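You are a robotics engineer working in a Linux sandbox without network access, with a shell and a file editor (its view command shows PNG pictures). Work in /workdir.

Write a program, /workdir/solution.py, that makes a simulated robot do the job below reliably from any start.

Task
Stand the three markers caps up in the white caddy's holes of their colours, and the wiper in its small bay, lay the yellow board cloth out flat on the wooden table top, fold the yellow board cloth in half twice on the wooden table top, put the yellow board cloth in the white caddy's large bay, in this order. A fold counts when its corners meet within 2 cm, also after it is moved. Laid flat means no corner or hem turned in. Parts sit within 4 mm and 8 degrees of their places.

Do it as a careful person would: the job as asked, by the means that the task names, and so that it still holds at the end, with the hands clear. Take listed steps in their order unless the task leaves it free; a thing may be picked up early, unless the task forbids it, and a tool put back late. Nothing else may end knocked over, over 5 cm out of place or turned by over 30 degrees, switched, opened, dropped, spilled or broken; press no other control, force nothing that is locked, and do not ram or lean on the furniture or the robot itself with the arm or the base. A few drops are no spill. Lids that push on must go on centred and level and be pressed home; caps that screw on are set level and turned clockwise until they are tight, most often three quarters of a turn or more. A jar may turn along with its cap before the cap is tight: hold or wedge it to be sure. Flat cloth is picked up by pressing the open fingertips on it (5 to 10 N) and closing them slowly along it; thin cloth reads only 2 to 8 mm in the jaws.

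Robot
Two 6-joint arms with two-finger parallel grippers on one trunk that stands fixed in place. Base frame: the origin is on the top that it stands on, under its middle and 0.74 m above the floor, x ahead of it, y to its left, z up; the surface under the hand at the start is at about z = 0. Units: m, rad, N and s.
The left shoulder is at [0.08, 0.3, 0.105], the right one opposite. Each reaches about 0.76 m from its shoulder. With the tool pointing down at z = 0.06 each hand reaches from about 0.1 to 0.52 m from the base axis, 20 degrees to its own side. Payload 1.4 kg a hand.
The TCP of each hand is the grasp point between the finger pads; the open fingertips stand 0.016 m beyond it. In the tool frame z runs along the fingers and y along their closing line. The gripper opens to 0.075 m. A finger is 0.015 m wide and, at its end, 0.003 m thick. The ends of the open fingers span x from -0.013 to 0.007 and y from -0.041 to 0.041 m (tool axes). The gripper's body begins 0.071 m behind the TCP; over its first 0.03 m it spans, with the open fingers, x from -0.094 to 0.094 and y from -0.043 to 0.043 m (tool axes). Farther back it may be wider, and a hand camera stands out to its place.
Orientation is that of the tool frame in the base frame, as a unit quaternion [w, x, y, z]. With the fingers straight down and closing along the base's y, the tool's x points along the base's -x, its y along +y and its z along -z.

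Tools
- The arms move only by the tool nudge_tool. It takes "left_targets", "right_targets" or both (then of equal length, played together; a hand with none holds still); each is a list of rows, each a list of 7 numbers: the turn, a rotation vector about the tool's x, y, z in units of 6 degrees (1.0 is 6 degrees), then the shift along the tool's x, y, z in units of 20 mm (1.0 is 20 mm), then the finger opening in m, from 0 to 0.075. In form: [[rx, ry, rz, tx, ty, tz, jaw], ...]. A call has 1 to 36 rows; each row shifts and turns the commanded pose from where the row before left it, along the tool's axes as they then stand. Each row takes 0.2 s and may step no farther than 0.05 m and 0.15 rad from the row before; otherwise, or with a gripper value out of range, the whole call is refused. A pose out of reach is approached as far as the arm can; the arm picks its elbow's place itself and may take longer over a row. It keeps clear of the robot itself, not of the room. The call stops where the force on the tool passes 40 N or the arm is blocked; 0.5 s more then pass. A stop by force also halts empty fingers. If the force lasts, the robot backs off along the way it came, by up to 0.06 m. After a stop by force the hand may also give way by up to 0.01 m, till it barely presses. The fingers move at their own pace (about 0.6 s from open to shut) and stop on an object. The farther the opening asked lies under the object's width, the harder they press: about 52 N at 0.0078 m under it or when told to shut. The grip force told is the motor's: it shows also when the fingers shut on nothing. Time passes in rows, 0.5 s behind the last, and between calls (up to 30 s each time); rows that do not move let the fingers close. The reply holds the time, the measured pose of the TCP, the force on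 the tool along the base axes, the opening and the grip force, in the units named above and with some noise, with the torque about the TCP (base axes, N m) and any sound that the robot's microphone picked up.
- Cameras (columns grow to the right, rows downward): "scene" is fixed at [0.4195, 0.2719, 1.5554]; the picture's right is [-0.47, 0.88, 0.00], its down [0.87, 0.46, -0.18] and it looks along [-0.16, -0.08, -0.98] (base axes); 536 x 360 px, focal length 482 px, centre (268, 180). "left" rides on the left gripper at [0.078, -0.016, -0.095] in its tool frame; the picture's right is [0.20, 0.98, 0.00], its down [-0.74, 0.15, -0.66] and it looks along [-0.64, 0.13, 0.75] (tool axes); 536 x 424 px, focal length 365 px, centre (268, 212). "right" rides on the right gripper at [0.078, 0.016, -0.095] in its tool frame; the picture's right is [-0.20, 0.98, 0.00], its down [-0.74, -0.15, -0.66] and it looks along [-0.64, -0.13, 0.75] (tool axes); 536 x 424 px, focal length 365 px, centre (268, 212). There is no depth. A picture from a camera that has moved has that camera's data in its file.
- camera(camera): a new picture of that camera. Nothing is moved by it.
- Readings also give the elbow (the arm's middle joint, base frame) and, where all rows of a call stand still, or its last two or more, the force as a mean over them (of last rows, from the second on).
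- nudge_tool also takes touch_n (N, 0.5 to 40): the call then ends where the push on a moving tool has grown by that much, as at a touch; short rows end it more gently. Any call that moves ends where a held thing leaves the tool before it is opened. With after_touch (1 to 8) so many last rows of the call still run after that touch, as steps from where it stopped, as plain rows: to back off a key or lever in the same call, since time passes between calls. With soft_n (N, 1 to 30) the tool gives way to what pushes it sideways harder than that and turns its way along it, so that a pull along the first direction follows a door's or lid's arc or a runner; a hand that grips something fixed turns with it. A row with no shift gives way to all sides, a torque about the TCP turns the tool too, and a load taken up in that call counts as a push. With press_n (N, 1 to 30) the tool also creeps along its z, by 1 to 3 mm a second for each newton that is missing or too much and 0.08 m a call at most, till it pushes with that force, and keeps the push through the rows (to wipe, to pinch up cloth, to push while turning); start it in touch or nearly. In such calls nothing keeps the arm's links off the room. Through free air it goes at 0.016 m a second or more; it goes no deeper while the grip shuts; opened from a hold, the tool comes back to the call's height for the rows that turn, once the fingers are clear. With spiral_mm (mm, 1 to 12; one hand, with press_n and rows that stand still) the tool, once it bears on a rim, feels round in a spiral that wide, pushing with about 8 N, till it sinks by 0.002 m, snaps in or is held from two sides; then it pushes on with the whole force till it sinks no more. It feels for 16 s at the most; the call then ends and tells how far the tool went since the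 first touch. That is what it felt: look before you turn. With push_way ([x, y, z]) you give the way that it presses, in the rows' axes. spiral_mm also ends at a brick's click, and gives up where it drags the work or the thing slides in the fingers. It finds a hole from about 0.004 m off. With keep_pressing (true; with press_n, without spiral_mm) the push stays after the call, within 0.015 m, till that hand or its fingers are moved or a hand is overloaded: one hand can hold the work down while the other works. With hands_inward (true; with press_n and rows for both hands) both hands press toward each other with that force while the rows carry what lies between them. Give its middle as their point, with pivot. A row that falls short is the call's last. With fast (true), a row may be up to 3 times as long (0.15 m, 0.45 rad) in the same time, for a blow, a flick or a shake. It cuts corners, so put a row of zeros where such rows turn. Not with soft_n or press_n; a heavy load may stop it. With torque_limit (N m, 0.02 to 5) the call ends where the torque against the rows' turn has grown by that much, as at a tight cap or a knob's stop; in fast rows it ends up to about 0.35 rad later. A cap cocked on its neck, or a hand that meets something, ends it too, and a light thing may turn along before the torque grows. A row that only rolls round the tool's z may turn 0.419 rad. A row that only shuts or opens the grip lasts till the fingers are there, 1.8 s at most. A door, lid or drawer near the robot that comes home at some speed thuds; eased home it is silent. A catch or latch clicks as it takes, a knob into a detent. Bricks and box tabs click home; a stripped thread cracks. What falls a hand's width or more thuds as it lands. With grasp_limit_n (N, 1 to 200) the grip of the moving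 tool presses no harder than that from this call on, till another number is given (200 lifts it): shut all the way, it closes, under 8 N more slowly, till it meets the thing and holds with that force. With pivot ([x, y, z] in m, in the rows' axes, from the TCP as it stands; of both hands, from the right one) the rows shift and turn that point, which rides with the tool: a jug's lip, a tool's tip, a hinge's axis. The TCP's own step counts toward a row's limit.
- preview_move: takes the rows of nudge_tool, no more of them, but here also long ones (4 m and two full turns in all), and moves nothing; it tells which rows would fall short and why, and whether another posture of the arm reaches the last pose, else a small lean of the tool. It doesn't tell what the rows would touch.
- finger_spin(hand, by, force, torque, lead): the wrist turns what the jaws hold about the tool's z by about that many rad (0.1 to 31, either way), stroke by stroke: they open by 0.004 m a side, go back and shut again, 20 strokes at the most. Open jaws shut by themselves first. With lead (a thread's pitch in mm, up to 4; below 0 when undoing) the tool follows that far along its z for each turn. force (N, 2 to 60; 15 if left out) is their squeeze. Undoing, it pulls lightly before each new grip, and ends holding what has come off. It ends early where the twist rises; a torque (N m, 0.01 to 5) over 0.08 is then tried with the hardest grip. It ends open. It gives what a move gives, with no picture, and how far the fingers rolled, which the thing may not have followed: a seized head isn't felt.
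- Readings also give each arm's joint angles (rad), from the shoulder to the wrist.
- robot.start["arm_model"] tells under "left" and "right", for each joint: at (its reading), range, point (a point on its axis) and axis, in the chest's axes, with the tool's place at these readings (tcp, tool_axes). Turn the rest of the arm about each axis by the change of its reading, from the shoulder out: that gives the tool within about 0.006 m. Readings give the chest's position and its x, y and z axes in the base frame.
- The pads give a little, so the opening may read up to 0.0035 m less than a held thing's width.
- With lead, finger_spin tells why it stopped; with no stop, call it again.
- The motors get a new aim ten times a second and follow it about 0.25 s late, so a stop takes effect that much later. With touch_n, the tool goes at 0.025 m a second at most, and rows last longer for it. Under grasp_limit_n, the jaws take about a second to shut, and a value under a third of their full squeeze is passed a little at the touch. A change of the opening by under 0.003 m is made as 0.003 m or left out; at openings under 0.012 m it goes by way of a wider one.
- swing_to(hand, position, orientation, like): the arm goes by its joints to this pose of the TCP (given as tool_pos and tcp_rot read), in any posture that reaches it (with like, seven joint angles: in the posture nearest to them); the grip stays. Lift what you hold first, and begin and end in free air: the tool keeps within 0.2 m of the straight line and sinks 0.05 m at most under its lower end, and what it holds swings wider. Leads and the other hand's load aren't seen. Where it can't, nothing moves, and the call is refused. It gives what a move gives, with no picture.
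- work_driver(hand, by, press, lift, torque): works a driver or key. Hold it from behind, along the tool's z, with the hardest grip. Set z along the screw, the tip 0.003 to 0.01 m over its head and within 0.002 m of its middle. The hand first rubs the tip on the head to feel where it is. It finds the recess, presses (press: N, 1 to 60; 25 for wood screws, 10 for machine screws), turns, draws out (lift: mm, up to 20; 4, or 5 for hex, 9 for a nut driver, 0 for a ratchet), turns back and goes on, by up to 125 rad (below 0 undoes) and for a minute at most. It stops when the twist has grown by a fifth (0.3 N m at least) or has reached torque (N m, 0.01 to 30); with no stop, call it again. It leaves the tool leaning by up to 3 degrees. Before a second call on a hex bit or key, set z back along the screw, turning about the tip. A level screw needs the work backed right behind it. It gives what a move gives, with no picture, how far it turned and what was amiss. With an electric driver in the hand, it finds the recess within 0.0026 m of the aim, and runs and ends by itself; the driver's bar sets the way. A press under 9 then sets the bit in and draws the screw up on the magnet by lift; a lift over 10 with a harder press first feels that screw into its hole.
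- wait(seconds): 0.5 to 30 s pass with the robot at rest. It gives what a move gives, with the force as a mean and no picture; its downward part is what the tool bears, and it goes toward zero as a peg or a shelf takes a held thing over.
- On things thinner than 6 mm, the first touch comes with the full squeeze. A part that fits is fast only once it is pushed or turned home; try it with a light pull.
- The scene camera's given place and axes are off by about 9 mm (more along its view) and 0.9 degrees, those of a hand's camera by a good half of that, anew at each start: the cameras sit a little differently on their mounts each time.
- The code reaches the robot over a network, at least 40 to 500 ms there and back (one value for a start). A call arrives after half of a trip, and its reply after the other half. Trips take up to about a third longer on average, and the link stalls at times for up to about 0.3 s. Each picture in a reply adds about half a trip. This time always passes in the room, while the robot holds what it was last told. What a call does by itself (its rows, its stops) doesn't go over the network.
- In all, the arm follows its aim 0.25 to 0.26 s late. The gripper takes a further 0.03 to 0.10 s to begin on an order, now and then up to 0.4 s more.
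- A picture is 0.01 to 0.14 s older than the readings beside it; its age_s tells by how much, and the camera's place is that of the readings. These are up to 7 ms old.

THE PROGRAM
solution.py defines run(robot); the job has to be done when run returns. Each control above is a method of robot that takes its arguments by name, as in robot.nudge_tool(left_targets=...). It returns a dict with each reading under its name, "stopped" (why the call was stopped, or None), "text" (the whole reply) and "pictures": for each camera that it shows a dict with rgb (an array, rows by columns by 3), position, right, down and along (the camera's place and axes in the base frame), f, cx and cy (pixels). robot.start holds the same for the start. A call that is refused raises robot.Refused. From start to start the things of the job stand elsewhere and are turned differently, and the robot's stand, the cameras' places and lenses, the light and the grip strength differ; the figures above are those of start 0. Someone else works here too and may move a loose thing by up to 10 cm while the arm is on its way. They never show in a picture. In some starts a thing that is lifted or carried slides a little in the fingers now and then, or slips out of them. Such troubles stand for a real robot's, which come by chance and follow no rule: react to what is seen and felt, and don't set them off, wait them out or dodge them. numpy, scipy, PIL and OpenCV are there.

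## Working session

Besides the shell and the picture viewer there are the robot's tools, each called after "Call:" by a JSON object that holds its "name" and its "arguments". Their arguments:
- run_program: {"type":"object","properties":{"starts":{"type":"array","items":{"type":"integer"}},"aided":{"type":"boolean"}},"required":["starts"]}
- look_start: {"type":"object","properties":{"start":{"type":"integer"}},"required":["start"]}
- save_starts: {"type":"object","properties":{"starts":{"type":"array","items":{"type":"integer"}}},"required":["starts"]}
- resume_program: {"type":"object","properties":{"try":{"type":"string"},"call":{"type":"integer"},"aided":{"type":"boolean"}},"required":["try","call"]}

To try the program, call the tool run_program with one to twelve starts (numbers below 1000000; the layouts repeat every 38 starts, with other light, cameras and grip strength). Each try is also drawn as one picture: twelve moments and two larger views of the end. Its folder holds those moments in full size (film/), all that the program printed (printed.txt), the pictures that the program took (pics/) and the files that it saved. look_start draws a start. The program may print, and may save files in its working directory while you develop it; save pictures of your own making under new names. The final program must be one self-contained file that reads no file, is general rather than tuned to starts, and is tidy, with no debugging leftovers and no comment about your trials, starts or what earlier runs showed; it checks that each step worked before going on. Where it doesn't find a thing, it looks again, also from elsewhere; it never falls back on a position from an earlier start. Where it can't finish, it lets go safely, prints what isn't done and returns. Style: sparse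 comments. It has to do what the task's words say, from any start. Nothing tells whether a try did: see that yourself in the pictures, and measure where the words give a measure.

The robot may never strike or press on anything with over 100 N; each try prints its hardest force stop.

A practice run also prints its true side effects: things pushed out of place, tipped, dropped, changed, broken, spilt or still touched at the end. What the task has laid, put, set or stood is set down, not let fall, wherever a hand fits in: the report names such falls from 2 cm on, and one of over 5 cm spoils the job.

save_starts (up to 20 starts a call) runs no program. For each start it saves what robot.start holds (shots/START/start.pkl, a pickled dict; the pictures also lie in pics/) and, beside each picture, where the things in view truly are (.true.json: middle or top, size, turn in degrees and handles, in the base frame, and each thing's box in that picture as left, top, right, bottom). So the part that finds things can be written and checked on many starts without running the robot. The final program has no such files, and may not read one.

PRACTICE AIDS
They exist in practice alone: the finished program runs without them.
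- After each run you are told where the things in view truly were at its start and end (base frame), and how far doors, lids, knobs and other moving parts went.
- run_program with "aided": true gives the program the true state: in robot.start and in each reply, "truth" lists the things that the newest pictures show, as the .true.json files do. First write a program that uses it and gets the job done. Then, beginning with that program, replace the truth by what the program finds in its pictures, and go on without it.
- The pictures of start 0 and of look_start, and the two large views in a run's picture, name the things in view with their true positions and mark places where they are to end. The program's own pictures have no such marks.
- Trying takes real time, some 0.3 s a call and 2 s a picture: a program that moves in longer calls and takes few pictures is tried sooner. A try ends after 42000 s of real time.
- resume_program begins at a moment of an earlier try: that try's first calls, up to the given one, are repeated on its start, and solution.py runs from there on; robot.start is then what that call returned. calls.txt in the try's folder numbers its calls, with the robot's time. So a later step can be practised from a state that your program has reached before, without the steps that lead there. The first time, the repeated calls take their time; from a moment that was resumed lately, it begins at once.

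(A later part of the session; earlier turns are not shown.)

```bash
cd /workdir && cat dev/src/e_calibration.py dev/src/f_bench.py dev/src/g_parts.py
```

```text
def unpack(pose):
    return np.r_[rotvec(pose[:3, :3]), pose[:3, 3]]


class Calibration:
    """Fits the arms' joint offsets and camera mounts, and the caddy's pose, to views of it and of the open fingers."""

    ARM_SPREAD = [0.008, 0.008, 0.012] + [0.04] * 3 + [0.002] * 3 + [0.007] * 3 + [0.004] * 3
    SPREAD = np.array(2 * ARM_SPREAD + [0.004, 0.004, 0.3, 0.1, 0.1, 0.002])
    NOISE = np.diag(np.r_[[rad(0.15)] * 3, [0.001] * 3] ** 2)

    def __init__(self, arms, caddy):
        self.arms, self.guess, self.caddy = arms, caddy, caddy
        self.state = np.zeros(len(self.SPREAD))
        self.sightings, self.rings, self.tips = [], [], {}
        self.backdrops = {arm: [] for arm in arms}

    def add_edges(self, view, search=False):
        fit = fit_caddy(view, self.caddy, search)
        if fit.share > 0.62:
            whiten = np.linalg.cholesky(np.linalg.inv(fit.covariance + self.NOISE)).T
            self.sightings.append((view, inverse(view.camera.pose) @ fit.pose, whiten))

    def add_rings(self, view, colours):
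        for colour, hole in zip(colours, HOLES):
            expected = view.camera.project(apply(self.caddy, hole))
            pixels = sorted(map(view.camera.project, find_rings(view, colour)), key=lambda pixel: distance(pixel, expected))
            if pixels and distance(pixels[0], expected) < 130:
                self.rings.append((view, hole, pixels[0]))

    def add_fingers(self, view):
        """Only the fingers stay dark in all pictures."""
        self.backdrops[view.arm].append(view.grey.max(2))
        brightness = np.float32(np.percentile(self.backdrops[view.arm], 80, axis=0))
        for sign in (-1, 1):
            point = finger_points(FINGERTIP, view.width, sign)
            pixel = find_fingertip(brightness, Camera(view.arm.given_mount, view.picture).project(point))
            if pixel is not None:
                self.tips[view.arm, sign] = view, point, pixel

    def split(self, state):
        """Whatever the offsets, the tool's position is about right in the rest posture."""
        values, arms = state * self.SPREAD, {}
        for arm, part in zip(self.arms, values[:-6].reshape(2, -1)):
            strayed = arm.links(arm.at, np.r_[part[:6], 0, 0, 0])[0][:3, 3] - arm.home[:3, 3]
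            arms[arm] = np.r_[part[:6], part[6:9] - strayed], arm.given_mount @ twist(part[9:])
        return arms, self.guess @ twist(values[-6:])

    def misses(self, state):
        arms, caddy = self.split(state)
        eyes = {view: inverse(caddy) @ view.arm.correction(view.joints, arms[view.arm][0]) @ view.read_pose @ arms[view.arm][1]
                for view in {entry[0] for entry in self.sightings + self.rings}}
        edges = [whiten @ unpack(seen @ eyes[view]) for view, seen, whiten in self.sightings]
        rings = [(Camera(eyes[view], view.picture).project(hole) - pixel) / 2 for view, hole, pixel in self.rings]
        tips = [Camera(arms[view.arm][1], view.picture).project(point) - pixel for view, point, pixel in self.tips.values()]
        return np.concatenate([*edges, *rings, *tips, state])

    def solve(self):
        """Updates the arms and returns each view's misfit, in units of its noise."""
        result = least_squares(self.misses, self.state, loss="soft_l1", f_scale=2.0, ftol=1e-3, max_nfev=20)
        self.state = result.x
        arms, self.caddy = self.split(self.state)
        for arm in self.arms:
            arm.offsets, arm.mount = arms[arm]
        return np.sqrt(np.mean(result.fun[:6 * len(self.sightings)].reshape(-1, 6) ** 2, 1))


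# Joint readings from which each hand's camera sees the caddy; the first joint counts from the caddy's bearing.
CADDY_POSTURES = {
    "left": [[0.73, -0.28, 2.33, 0.67, 2.73, -1.47], [0.47, 0.12, 1.74, 1.36, 2.15, -0.2], [-0.19, 0.3, 1.36, 1.33, 1.48, -1.36],
             [-0.17, 0.5, 1.17, 1.39, 1.71, 0.68], [-0.88, 0.28, 1.67, 1.16, 0.63, 0.23], [-0.83, -0.28, 1.95, 0.83, 1.03, 1.76]],
    "right": [[-0.06, 0.61, 0.97, 0.6, 2.06, -1.83], [-0.27, 0.55, 1.16, 0.51, 1.42, -1.84], [-0.25, 0.5, 1.45, -0.07, 1.54, -1.91],
              [-0.34, 0.85, 1.15, -0.04, 0.47, 1.53]]}


class Bench:
    """Finds the things on the table."""

    def __init__(self, robot):
        self.body = Body(robot)
        self.left, self.right = self.body.left, self.body.right
        self.casts, self.views = {}, []
        self.caddy, self.hole_colours = None, None

    def look(self, arm=None):
        name = "scene" if arm is None else arm.side
        picture = self.body.call("camera", camera=name)["pictures"][name]
        if name not in self.casts:
            self.casts[name] = colour_cast([View(picture, arm)])
        view = View(picture, arm, self.casts[name])
        self.views = [view] + self.views[:9]
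        return view

    def look_over(self, arm, point, yaw=None):
        out = at_height(point, 0) - arm.base
        yaw = bearing(out) if yaw is None else yaw
        self.body.travel({arm: arm.within_reach(pointing(at_height(point, 0.125) - 0.04 * heading(yaw), yaw))})
        return self.look(arm)

    def search(self, name, spot, colours):
        """What spot finds in the newest views or in new ones of the whole table. Patches of its colours are looked at first."""
        arm, views, visited = self.left, list(self.views), [UP]
        places = [arm.base + reach * heading(rad(angle))
                  for reach, angles in ((0.3, (-15, 20, 55, -50, 85)), (0.18, (70, 10, -50)), (0.4, (-55, -25, 5, 35, 65))) for angle in angles]
        for _ in range(24):
            for view in views:
                found = spot(view)
                if found is not None:
                    return found
            clues = [blob.centre for view in views for colour in colours for blob in view.blobs(colour, 0.012, 2.5e-4, 6e-3)]
            places = [clue for clue in clues if 0.12 < distance(clue, arm.base) < 0.5 and clue[1] > 0 and not self.is_placed(clue)] + places
            places = [place for place in places if min(distance(place, other) for other in visited) > 0.035]
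            if not places:
                break
            visited.append(places[0])
            arm.jaw = JAW_OPEN
            views = [self.look_over(arm, places[0]), self.look()]
        raise Failed(f"the {name} was not found")

    def is_placed(self, point):
        return self.caddy is not None and on_holes(self.caddy, point)

    def survey(self):
        """Finds the caddy and calibrates both arms on it."""
        for _ in range(3):
            self.body.park(self.right)
            self.views = []
            first = self.look_over(self.left, self.left.base + 0.3 * heading(rad(-35)))
            self.look()
            rough, self.hole_colours = self.search("caddy", rough_caddy, ["green"])
            calibration = Calibration([self.left, self.right], rough)
            views = self.circle_caddy(calibration, first)
            views += self.circle_caddy(calibration, self.look_over(self.right, self.right.base + 0.42 * heading(rad(65))))
            self.body.park(self.right)
            calibration.solve()
            calibration.sightings, calibration.rings = [], []
            for view in views:
                calibration.add_edges(view)
            if np.sum(calibration.solve() < 2.5) >= len(views) - 1:
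                self.caddy = calibration.caddy
                return
        raise Failed("the caddy could not be measured")

    def circle_caddy(self, calibration, first):
        arm, views = first.arm, []
        calibration.add_fingers(first)
        calibration.solve()
        for posture in CADDY_POSTURES[arm.side]:
            self.body.travel({arm: posture + np.eye(6)[0] * bearing(calibration.caddy[:3, 3] - arm.base) * arm.axes[0, 2]})
            views.append(self.look(arm))
            calibration.add_fingers(views[-1])
            calibration.add_rings(views[-1], self.hole_colours)
            calibration.solve()
            calibration.add_edges(views[-1], search=len(views) < 3)
        return views

    def caddy_in(self, view):
        """The caddy's pose as this view sees it, or None."""
        view = view.without("orange").without("yellow")
        fit = fit_caddy(view, self.caddy)
        if fit.share < 0.5:
            fit = fit_caddy(view, caddy_at_rings(view, self.caddy, self.hole_colours), search=True)
        if fit.share < 0.5 or fit.count < 40:
            return None
        if distance(fit.pose[:3, 3], self.caddy[:3, 3]) > 0.008:
            self.caddy = flat_frame(*fit.pose[:2, 3], bearing(fit.pose[:3, 0]))
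        return fit.pose


MARKER_GRIP, MARKER_LEAN, WIPER_LEAN = 0.097, rad(20), rad(14)
SIDEWAYS = np.array([-0.7, 0.5, 1.5, 1.0, 0.4, 1.3])


def marker_grasp(marker, height=0.0):
    return pointing(at_height(apply(marker, [MARKER_GRIP, 0, 0]), 0.0185 + height), bearing(-marker[:3, 0]), MARKER_LEAN)


def upright(foot, held, yaw):
    """The tool pose, pointing along yaw, that stands the held marker on this spot."""
    axes = pointing(foot, yaw + np.pi, MARKER_LEAN - np.pi / 2)[:3, :3]
    tilt = np.cross(axes @ held[:3, 0], UP)
    axes = rot(unit(tilt) * np.arcsin(np.linalg.norm(tilt))) @ axes
    return frame(foot - axes @ held[:3, 3], axes)


def wiper_grasp(wiper, height=0.0):
    return pointing(at_height(apply(wiper, [-0.01, 0, 0]), 0.03 + height), bearing(wiper[:3, 0]), WIPER_LEAN)


class Parts:
    """Puts the markers and the wiper into the caddy with the left hand."""

    def __init__(self, bench):
        self.bench, self.body, self.arm = bench, bench.body, bench.left
        self.taken_at = None

    def lower(self, goal, force=6):
        """Goes to the goal unless something is in the way; tells how far above it the tool stopped."""
        self.body.go(self.arm, goal, speed=0.04, touch_n=force)
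        return self.arm.position[2] - goal[2, 3]

    def take(self, grasp, width):
        self.body.settle(self.arm, shifted(grasp, 0.02 * UP), 0.002, 2)
        if self.lower(grasp) > 0.005:
            raise Setback("something is in the way")
        self.body.grip({self.arm: 0.0})
        self.taken_at = self.arm.pose
        if abs(self.arm.width - width) > 0.0045:
            raise Setback("the grip missed")

    def release(self, jaw):
        self.body.grip({self.arm: min(jaw, JAW_OPEN)})
        self.arm.load, self.taken_at = np.zeros((0, 3)), None

    def put_back(self):
        """Sets whatever is still held down where it came from."""
        arm = self.arm
        if self.taken_at is not None and arm.width > 0.008:
            with suppress(Setback):
                if distance(arm.position, self.taken_at[:3, 3]) > 0.02:
                    self.body.travel({arm: shifted(self.taken_at, 0.05 * UP)})
                    self.lower(self.taken_at)
        self.release(max(arm.width + 0.018, 0.036))

    def repeat(self, name, move, is_done):
        for _ in range(6):
            try:
                move()
                if is_done():
                    return
            except Setback:
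                self.put_back()
            self.bench.views = []
            self.bench.look()
        raise Failed(f"the {name} could not be put in its place")

    def pick_marker(self, colour):
        """Returns the marker's pose in the hand."""
        bench, arm = self.bench, self.arm
        marker = bench.search(f"{colour} marker", lambda view: rough_marker(view, colour, bench.caddy), [colour])
        arm.jaw = JAW_OPEN
        view = bench.look_over(arm, apply(marker, [MARKER_LENGTH / 2, 0, 0]))
        marker = rough_marker(view, colour, bench.caddy)
        if marker is None:
            raise Setback("the marker has moved")
        marker = fit_marker([(view, view.camera)], colour, marker, ON_TABLE).pose
        arm.jaw = 0.036
        self.body.go(arm, marker_grasp(marker, 0.07), marker_grasp(marker, 0.028))
        view = bench.look(arm)
        fit = fit_marker([(view, view.camera)], colour, marker, [0.002, 0.02, 0.1, 0.01, 0.01, 0.002])
        if fit.share < 0.6:
            raise Setback("the marker has moved")
        self.take(marker_grasp(fit.pose), 2 * MARKER_RADIUS)
        held = inverse(arm.pose) @ fit.pose
        axis = unit(held[:3, 0] * [1, 0, 1])
        arm.load = held[None, :3, 3]
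        return frame(held[:3, 3] * [1, 0, 1], np.c_[axis, [0, 1, 0], np.cross(axis, [0, 1, 0])])

    def hole_approach(self, hole, held):
        """The way to point, and the joint readings over the hole, that leave the wrist the most room."""
        arm, options = self.arm, []
        square = bearing(self.bench.caddy[:3, 0])
        seed = SIDEWAYS + np.eye(6)[0] * bearing(hole - arm.base) * arm.axes[0, 2]
        for turn in rad(np.arange(-24, 49, 4)):
            ends = [arm.solve(upright(at_height(hole, z), held, square + turn), seed) for z in (0.11, 0.0, BLOCK_TOP + 0.025)]
            if all(joints is not None for joints in ends):
                room = min(np.minimum(ends - arm.limits[:, 0], arm.limits[:, 1] - ends).min(), 0.4)
                options.append((room - 0.4 * abs(turn), square + turn, ends[-1]))
        if not options:
            raise Setback("a hole is out of reach")
        return max(options, key=lambda option: option[0])[1:]

    def insert_marker(self, colour, held):
        bench, arm = self.bench, self.arm
        hole = HOLES[bench.hole_colours.index(colour)]
        yaw, joints = self.hole_approach(apply(bench.caddy, hole), held)
        self.body.travel({arm: joints})
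        for _ in range(8):
            view = bench.look(arm)
            fit, caddy = held_marker(view, colour, held), bench.caddy_in(view)
            if arm.width < 0.012 or caddy is None:
                break
            held, mouth = fit.pose, apply(caddy, hole)
            arm.load = held[None, :3, 3]
            goal = upright(mouth + UP * 0.007, held, yaw)
            if self.body.miss(arm, goal) > 0.0017 or abs(arm.position[2] - goal[2, 3]) > 0.005:
                self.body.settle(arm, goal)
            elif self.lower(shifted(goal, -UP * (BLOCK_TOP + 0.005)), 5) > 0.012:
                self.body.go(arm, shifted(goal, UP * 0.008), speed=0.06)
            else:
                self.release(0.046)
                self.body.posts.append(at_height(mouth, MARKER_LENGTH + BAY_FLOOR))
                self.body.go(arm, shifted(arm.pose, UP * 0.07))
                return
        raise Setback("the marker did not go in")

    def caddy_views(self, point):
        """Views of a point of the caddy: from where the hand is, then from two places before it."""
        yield self.bench.look(self.arm)
        self.arm.jaw = JAW_OPEN
        for turn in (0.0, -0.5):
            way = bearing(apply(self.bench.caddy, point) - self.arm.base) + turn
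            yield self.bench.look_over(self.arm, apply(self.bench.caddy, point) - 0.13 * heading(way), way)

    def marker_stands(self, colour):
        foot = at_height(HOLES[self.bench.hole_colours.index(colour)], BAY_FLOOR)
        for view in self.caddy_views(foot):
            guess = self.bench.caddy @ frame(foot, rot([0, -np.pi / 2, 0]))
            fit = fit_marker([(view, view.camera)], colour, guess, [1e-4, 0.05, 0.05, 0.003, 0.005, 0.005])
            if fit.count >= 20 and sample(view.likeness(colour), view.camera.project(apply(fit.pose, [[CAP_MIDDLE, 0, 0]]))) > 0.5:
                return True
        return False

    def stand_marker(self, colour):
        self.repeat(f"{colour} marker", lambda: self.insert_marker(colour, self.pick_marker(colour)), lambda: self.marker_stands(colour))

    def pick_wiper(self):
        """Returns the wiper's pose in the hand."""
        bench, arm = self.bench, self.arm
        wiper = bench.search("wiper", rough_wiper, ["orange"])
        arm.jaw = JAW_OPEN
        out = bearing(wiper[:3, 3] - arm.base)
        view = bench.look_over(arm, wiper[:3, 3], out + wrap(bearing(wiper[:3, 0]) - out, np.pi))
        wiper = rough_wiper(view)
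        if wiper is None:
            raise Setback("the wiper has moved")
        wiper = fit_wiper([(view, view.camera)], wiper, ON_TABLE).pose
        wiper = flat_frame(*wiper[:2, 3], out + wrap(bearing(wiper[:3, 0]) - out, np.pi))
        arm.jaw = 0.057
        self.body.go(arm, wiper_grasp(wiper, 0.03))
        view = bench.look(arm)
        fit = fit_wiper([(view, view.camera)], wiper, ON_TABLE, 12)
        if fit.share < 0.6:
            raise Setback("the wiper has moved")
        self.take(wiper_grasp(fit.pose), 2 * WIPER_HALF[1] - 0.002)
        held = inverse(arm.pose) @ fit.pose
        arm.load = apply(held, [[-WIPER_HALF[0], 0, 0], [WIPER_HALF[0], 0, 0]])
        return frame(held[:3, 3] * [1, 0, 1], pointing(UP, 0, WIPER_LEAN)[:3, :3].T)

    def seat_wiper(self, held):
        bench, arm = self.bench, self.arm
        out = bearing(apply(bench.caddy, SMALL_BAY) - arm.base) - bearing(bench.caddy[:3, 0])
        seat = flat_frame(*SMALL_BAY[:2], np.sign(wrap(out)) * np.pi / 2, BAY_FLOOR)

        def over(caddy, height, aside=0.0):
            return caddy @ shifted(seat, [aside, 0, height]) @ inverse(held)

        self.body.travel({arm: arm.within_reach(over(bench.caddy, 0.045, 0.05))})
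        self.body.go(arm, over(bench.caddy, 0.032, 0.006), speed=0.1)
        for attempt in range(10):
            view = bench.look(arm)
            fit = fit_wiper([(view, view.tool_camera)], held, [0.01, 0.08, 0.01, 0.008, 0.002, 0.004], 12)
            caddy = bench.caddy_in(view)
            if arm.width < 0.03 or caddy is None:
                break
            held = fit.pose
            goal = over(caddy, 0.017)
            if self.body.miss(arm, goal) > (0.0016, 0.0026)[attempt % 3 == 2] or abs(arm.position[2] - goal[2, 3]) > 0.005:
                self.body.settle(arm, goal, 0.0013, 2)
            elif self.lower(over(caddy, -0.003)) > 0.008:
                self.body.go(arm, shifted(goal, UP * 0.008), speed=0.06)
            else:
                self.release(arm.width + 0.009)
                self.body.go(arm, shifted(arm.pose, UP * 0.03), arm.within_reach(shifted(arm.pose, UP * 0.04 + 0.05 * caddy[:3, 0])))
                return
        raise Setback("the wiper did not go in")

    def wiper_sits(self):
        for view in self.caddy_views(SMALL_BAY):
            caddy = self.bench.caddy_in(view)
            if caddy is not None:
                seat = caddy @ flat_frame(*SMALL_BAY[:2], np.pi / 2, BAY_FLOOR)
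                fit = fit_wiper([(view, view.camera)], seat, [0.05, 0.05, 0.05, 0.004, 0.004, 0.004], 10)
                if fit.count >= 20 and distance(fit.pose[:3, 3], seat[:3, 3]) < 0.007:
                    return True
        return False

    def stow_wiper(self):
        self.repeat("wiper", lambda: self.seat_wiper(self.pick_wiper()), self.wiper_sits)
```

```bash
cd /workdir && cat dev/src/h_outline.py dev/src/i_hands.py
```

```text
CLOTH_SIDE = 0.295
TABLE = Plan((-0.05, 0.65), (-0.3, 0.9), 0.002)


def top_view(views, colours, z):
    """How like the colours each cell of the table is, and how far off the nearest camera that saw it was."""
    total, weights = 0, 1e-9
    for view in views:
        eye = view.camera.position
        weight = (TABLE.draw(view, view.clear, z) > 0.99) / ((TABLE.x - eye[0]) ** 2 + (TABLE.y - eye[1]) ** 2 + eye[2] ** 2) ** 4
        total = total + weight * TABLE.draw(view, np.max([view.likeness(colour) for colour in colours], 0), z)
        weights = weights + weight
    return total / weights, np.float32(weights ** -0.125)


class Corner:
    """A corner of the cloth's outline: its tip, the ways along its edges and into it, and its angle."""

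    def __init__(self, tip, first, second):
        self.tip, self.edges, self.inward = tip, (first, second), unit(first + second)
        self.angle = float(np.arccos(np.clip(first @ second, -1, 1)))


class Outline:
    """The cloth's outline on the table, pieced together from views."""

    def __init__(self, views, z=0.002):
        yellow, ranges = top_view(views, ["yellow"], z)
        mask = cv2.morphologyEx(np.uint8(yellow > 0.5), cv2.MORPH_OPEN, np.ones((2, 2), np.uint8))
        contours = cv2.findContours(cv2.morphologyEx(mask, cv2.MORPH_CLOSE, np.ones((7, 7), np.uint8)),
                                    cv2.RETR_EXTERNAL, cv2.CHAIN_APPROX_NONE)[0]
        cells = max(contours, key=cv2.contourArea)[:, 0] if contours else np.zeros((1, 2), np.int32)
        self.share = cv2.contourArea(cells) * (TABLE.step / CLOTH_SIDE) ** 2
        self.found = self.share > 0.015
        cells = ndimage.gaussian_filter1d(cells.astype(float), 1.0, axis=0, mode="wrap")
        closed = np.r_[cells, cells[:1]]
        lengths = np.r_[0, np.cumsum(np.linalg.norm(np.diff(closed, axis=0), axis=1))]
        cells = np.stack([np.interp(np.arange(0, lengths[-1] + 1e-6, 1.0), lengths, column) for column in closed.T], 1)
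        self.points = np.c_[TABLE.to_table(cells), np.zeros(len(cells))]
        self.ranges = sample(cv2.dilate(ranges, np.ones((5, 5), np.uint8)), cells, 10.0)
        self.seen = self.ranges < 2

    def corner(self, index, reach=0.04):
        steps = np.arange(3, int(reach / TABLE.step))
        edges = []
        for sign in (-1, 1):
            points = self.points[(index + sign * steps) % len(self.points)]
            way = np.linalg.svd(points - points.mean(0), full_matrices=False)[2][0]
            edges.append(way * np.sign(way @ (points[-1] - points[0])))
        return Corner(self.points[index], *edges)

    def tip(self, way, near=None, radius=0.04):
        """The corner that reaches farthest this way, or None if that is not in sight or not near."""
        gaps = np.zeros(len(self.points)) if near is None else np.linalg.norm(self.points[:, :2] - near[:2], axis=1)
        index = int(np.argmax(self.points @ way - 10 * (gaps > radius)))
        if self.found and gaps[index] < radius - 0.005 and self.seen[np.arange(index - 4, index + 5) % len(gaps)].all():
            return self.corner(index)
        return None

    def edge(self, near, inward, radius=0.025):
        """Where the outline crosses the line that runs inward through this point, or None."""
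        offsets = self.points[self.seen] - at_height(near, 0)
        along = offsets[(np.abs(offsets @ np.cross(UP, inward)) < 0.012) & (np.abs(offsets @ inward) < radius)] @ inward
        return at_height(near, 0) + inward * np.median(along) if self.found and len(along) > 2 else None

    def quad(self, ahead):
        """The four outermost corners, for sides that run about along and across this way."""
        angle = rad(cv2.minAreaRect(np.float32(self.points[:, :2] * 1000))[2])
        ahead = heading(bearing(ahead) + wrap(angle - bearing(ahead), np.pi / 2))
        return Quad(self, [int(np.argmax(self.points @ (x * ahead + y * np.cross(UP, ahead))))
                           for x, y in ((-1, 1), (-1, -1), (1, -1), (1, 1))])


def cloth_middle(view):
    outline = Outline([view])
    return outline.points.mean(0) if outline.share > 0.06 else None


class Quad:
    """Corners: near left, near right, far right, far left. Side k runs from corner k to the next one."""

    def __init__(self, outline, indices):
        self.share, self.corners = outline.share, outline.points[indices]
        self.middle = self.corners.mean(0)
        sides = np.roll(self.corners, -1, 0) - self.corners
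        self.lengths = np.linalg.norm(sides, axis=1)
        self.along = sides / (self.lengths[:, None] + 1e-9)
        self.inward = np.cross(UP, self.along)
        self.ahead = unit(self.inward[0] - self.inward[2])
        self.skews = np.abs(np.arcsin((self.along * np.roll(self.along, 1, 0)).sum(1).clip(-1, 1)))
        depths = np.abs(((outline.points[:, None] - self.corners) * self.inward).sum(2))
        self.dents = np.array([depths[depths.argmin(1) == k, k].max(initial=0) for k in range(4)])

    def on_side(self, k, inset):
        """The point of side k that is this far from its first corner or, below zero, from its second one."""
        return self.corners[(k + (inset < 0)) % 4] + self.along[k] * inset

    def measures(self, depth, width, slack, dent):
        """Whether it is a rectangle of this size."""
        return (np.abs(self.lengths - [width, depth, width, depth]).max() < slack and self.dents.max() < dent
                and self.skews.max() < rad(10))


FINGER_END = np.array([0.003, 0, TIP])
UPRIGHT = STILL = np.zeros(3)
WRIST_TURN = rad(102)


def tips_of(arm):
    return apply(arm.pose, FINGER_END)


def tilt_of(arm):
    """The turn that takes an upright hand to this one the shortest way."""
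    fingers = arm.pose[:3, 2]
    return unit(np.cross(-UP, fingers)) * np.arccos(np.clip(-fingers[2], -1, 1))


def yaw_of(arm):
    return bearing(-rot(-tilt_of(arm)) @ arm.pose[:3, 0])


def toward(way, angle):
    """The tilt that swings the fingertips this way."""
    return np.cross(way, UP) * angle


def with_tips_at(point, axes):
    return frame(point - axes @ FINGER_END, axes)


def holds_cloth(arm):
    return arm.jaw == 0 and arm.width > 0.0006


class Grasp:
    """Where to take the cloth: at a point of its outline, closing along the way inward. A tip may be taken askew."""

    def __init__(self, point, inward, is_tip=False, yaw=None, lean=0.0):
        self.point, self.inward, self.is_tip, self.yaw, self.lean = point, inward, is_tip, yaw, lean

    def poses(self, arm, jaw, gap, tilt):
        """Tool poses with one fingertip on the table, a gap before the outline, and the other one on the cloth."""
        wanted = bearing(self.point - arm.base) if self.yaw is None else self.yaw
        turns = (0, 15, -15, 30, -30, 45, -45) if self.is_tip else (0,)
        leans = (0, 5, -5, 10, -10, 15, 20, 25, -15, -20) if self.yaw is None else (0, 4, 8, 12, 16)
        options = sorted(product(turns, leans, (0, 180) if self.yaw is None else (0,)), key=lambda option: np.abs(option) @ [1, 1.2, 0.1])
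        for turn, lean, flip in rad(options):
            inward = rot(turn * UP) @ self.inward
            yaw = wanted + wrap(bearing(inward) + np.pi / 2 - wanted, np.pi) + flip
            axes = rot(toward(inward, tilt)) @ pointing(UP, yaw, self.lean + lean)[:3, :3]
            yield with_tips_at(self.point - inward * gap + axes[:, 1] * np.sign(axes[:, 1] @ inward) * jaw / 2, axes)

    def in_sight(self, outline):
        if not self.is_tip:
            return outline.edge(self.point, self.inward)
        corner = outline.tip(-self.inward, self.point)
        return corner and corner.tip


class Hands:
    """Looks at, pinches and carries cloth."""

    def __init__(self, bench):
        self.bench, self.body = bench, bench.body
        self.left, self.right = bench.left, bench.right

    def postures(self, arm, rows):
        """Joint readings for rows of fingertip position, yaw and tilt, leaning outward by as little more as it takes."""
        route, lean = [arm.joints], 0.0
        for row in rows:
            out, axes = unit(at_height(row, 0) - arm.base), rot(row[4:]) @ pointing(UP, row[3])[:3, :3]
            for lean in np.arange(max(lean - rad(7.5), 0), rad(116), rad(2.5)):
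                joints = arm.solve(with_tips_at(row[:3], rot(toward(out, lean)) @ axes), route[-1], 0.06)
                if joints is not None:
                    break
            else:
                raise Setback(f"the {arm.side} hand cannot reach {np.round(row[:3], 2)}")
            route.append(joints)
        return route

    def carry(self, routes, speed=0.15):
        """Moves the fingertips in straight lines through each arm's list of (point, yaw, tilt)."""
        stops = {arm: np.array([np.hstack(stop) for stop in [(tips_of(arm), yaw_of(arm), tilt_of(arm))] + route])
                 for arm, route in routes.items()}
        counts = np.max([np.linalg.norm(np.diff(rows[:, :3], axis=0), axis=1) for rows in stops.values()], 0) // 0.03 + 1
        joints = {}
        for arm, rows in stops.items():
            out = np.array([bearing(row[:3] - arm.base) for row in rows])
            rows[:, 3] = out + wrap(rows[:, 3] - out)
            rows[1:, 3] = np.clip(rows[:, 3], out - WRIST_TURN, out + WRIST_TURN)[1:]
            joints[arm] = self.postures(arm, np.concatenate([np.linspace(a, b, int(count) + 1)[1:]
                                                             for a, b, count in zip(rows, rows[1:], counts)]))
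        holding, done = [arm for arm in routes if holds_cloth(arm)], 0
        for _ in range(3):
            stopped = self.body.follow({arm: route[min(done + 1, len(route) - 1):] for arm, route in joints.items()}, speed)
            if not all(map(holds_cloth, holding)):
                raise Setback("the cloth slipped out")
            if not stopped:
                return
            done = int(np.argmin(sum(np.linalg.norm(np.subtract(route, arm.joints), axis=1) for arm, route in joints.items())))
        raise Setback(stopped)

    def shift(self, arms, step):
        self.carry({arm: [(tips_of(arm) + step, yaw_of(arm), tilt_of(arm))] for arm in arms})

    def let_go(self, arms, jaw=0.04, back=STILL):
        """Opens the jaws and lifts the hands. Moving back meanwhile gives a hem room to spring flat."""
        for arm in arms:
            arm.jaw = jaw
        if back.any():
            self.body.play({arm: [shifted(arm.read_pose, back * share) for share in (0.4, 0.8, 1, 1)] for arm in arms}, [0, 0.45, 0.8, 1])
        else:
            self.body.grip({arm: jaw for arm in arms})
        self.shift(arms, 0.05 * UP + back)

    def scoop(self, grasps, jaw, gap, tilt=rad(4), follow=0.001, z=0.002):
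        """Presses the open fingertips down across the outline and closes them slowly."""
        body, poses, hovers = self.body, {}, {}
        for arm, grasp in grasps.items():
            for pose in grasp.poses(arm, jaw, gap, tilt):
                hovers[arm] = arm.solve(shifted(pose, 0.028 * UP), margin=0.04)
                if hovers[arm] is not None and arm.solve(pose, hovers[arm]) is not None:
                    poses[arm], arm.jaw = pose, jaw
                    break
            else:
                raise Setback(f"the {arm.side} hand cannot reach the cloth")
        body.travel(hovers)
        for arm, grasp in grasps.items():
            point = grasp.in_sight(Outline([self.look(arm)], z))
            if point is None:
                raise Setback("the cloth has moved")
            poses[arm] = shifted(poses[arm], point - grasp.point)
        body.glide({arm: [shifted(pose, 0.01 * UP), shifted(pose, -0.003 * UP)] for arm, pose in poses.items()}, 0.07)
        press = dict(press_n=7, push_way=unit(sum(-pose[2, :3] for pose in poses.values())).tolist())
        body.grip({arm: jaw for arm in poses}, 2, **press)
        shares, paths = np.arange(1, 7) / 6, {}
        for arm, pose in poses.items():
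            roll = np.arcsin(arm.pose[2, 1]) - np.arcsin(pose[2, 1])
            level = arm.read_pose @ frame(FINGER_END, rot([roll, 0, 0])) @ frame(-FINGER_END, np.eye(3))
            paths[arm] = [shifted(level, grasps[arm].inward * share * follow) for share in shares]
        stopped = body.play(paths, 1 - shares, **press)
        for _ in range(3):
            stopped = stopped and body.grip({arm: 0.0 for arm in poses}, 2, **press)
        if not all(map(holds_cloth, poses)):
            raise Setback("the fingers closed on nothing")
        # Pressing leaves the aim far under the table top; a call of its own brings it back.
        body.play({arm: [shifted(arm.read_pose, height * (UP + 0.3 * grasps[arm].inward)) for height in (0.012, 0.024, 0.034)]
                   for arm in poses})

    def look(self, arm=None):
        view = self.bench.look(arm)
        for other in (self.left, self.right):
            if other is not arm:
                view.hide(other.skeleton(other.joints), 0.055)
        return view

    def viewpoint(self, arm, point):
        """Joint readings that have the point in the upper half of the picture, clear of the fingers."""
        out, near = bearing(point - arm.base), 0.215 - distance(point[:2], arm.base[:2])
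        yaw = out - np.sign(arm.base[1]) * rad(75) * (near > 0)
        for lean in rad(np.arange(0, 60, 3)):
            pose = pointing(0.125 * UP, yaw, lean)
            eye = pose @ arm.mount
            ray = eye[:3, :3] @ [0, -0.28, 1]
            pose = shifted(pose, at_height(point - eye[:3, 3] + ray * eye[2, 3] / ray[2], 0) + max(near, 0) * heading(out))
            joints = arm.solve(pose, margin=0.04)
            if joints is not None:
                return joints
        raise Setback(f"the {arm.side} hand cannot look at {np.round(point, 2)}")

    def look_at(self, points):
        """A view of each arm's point."""
        postures = {arm: self.viewpoint(arm, point) for arm, point in points.items()}
        if len(points) > 1 and self.body.gap(postures[self.left], postures[self.right]) < ARM_GAP:
            return [view for arm in points for view in self.look_at({arm: points[arm]})]
        for arm in points:
            arm.jaw = JAW_OPEN
        self.body.travel(postures)
        return [self.look(arm) for arm in points]

    def look_around(self, points):
        """Views of all the points, each by the arm on its side."""
        queues = {self.left: [p for p in points if p[1] > 0.08], self.right: [p for p in points if p[1] <= 0.08]}
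        views = []
        while any(queues.values()):
            views += self.look_at({arm: queue.pop(0) for arm, queue in queues.items() if queue})
        return views

    def measure(self, points, z=0.002):
        """The cloth's whole outline. The looks begin at these points."""
        views, visited = self.look_around(points), list(points)
        if not views or not Outline(views).found:
            self.look()
            self.bench.views = self.bench.views[:1]
            visited.append(self.bench.search("cloth", cloth_middle, ["yellow"]))
            views += self.look_around(visited[-1:])
        for _ in range(5):
            outline = Outline(views, z)
            blind = outline.points[outline.ranges > 0.4]
            novelty = np.linalg.norm(blind[:, None] - visited, axis=2).min(1)
            if len(blind) < 12 or novelty.max() < 0.05:
                break
            visited.append(blind[np.argsort(novelty)[len(blind) * 3 // 4]])
            views += self.look_around(visited[-1:])
        return Outline(views, z)

    def find_tip(self, arm, way, near):
        """The corner of the cloth that reaches farthest this way."""
        views = []
        for _ in range(4):
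            views += self.look_at({arm: near})
            outline = Outline(views)
            if not outline.found:
                break
            corner = outline.tip(way)
            if corner is not None and distance(corner.tip, near) < 0.05:
                return corner
            near = outline.points[np.argmax(outline.points @ way)]
        raise Setback("no corner was found")
```

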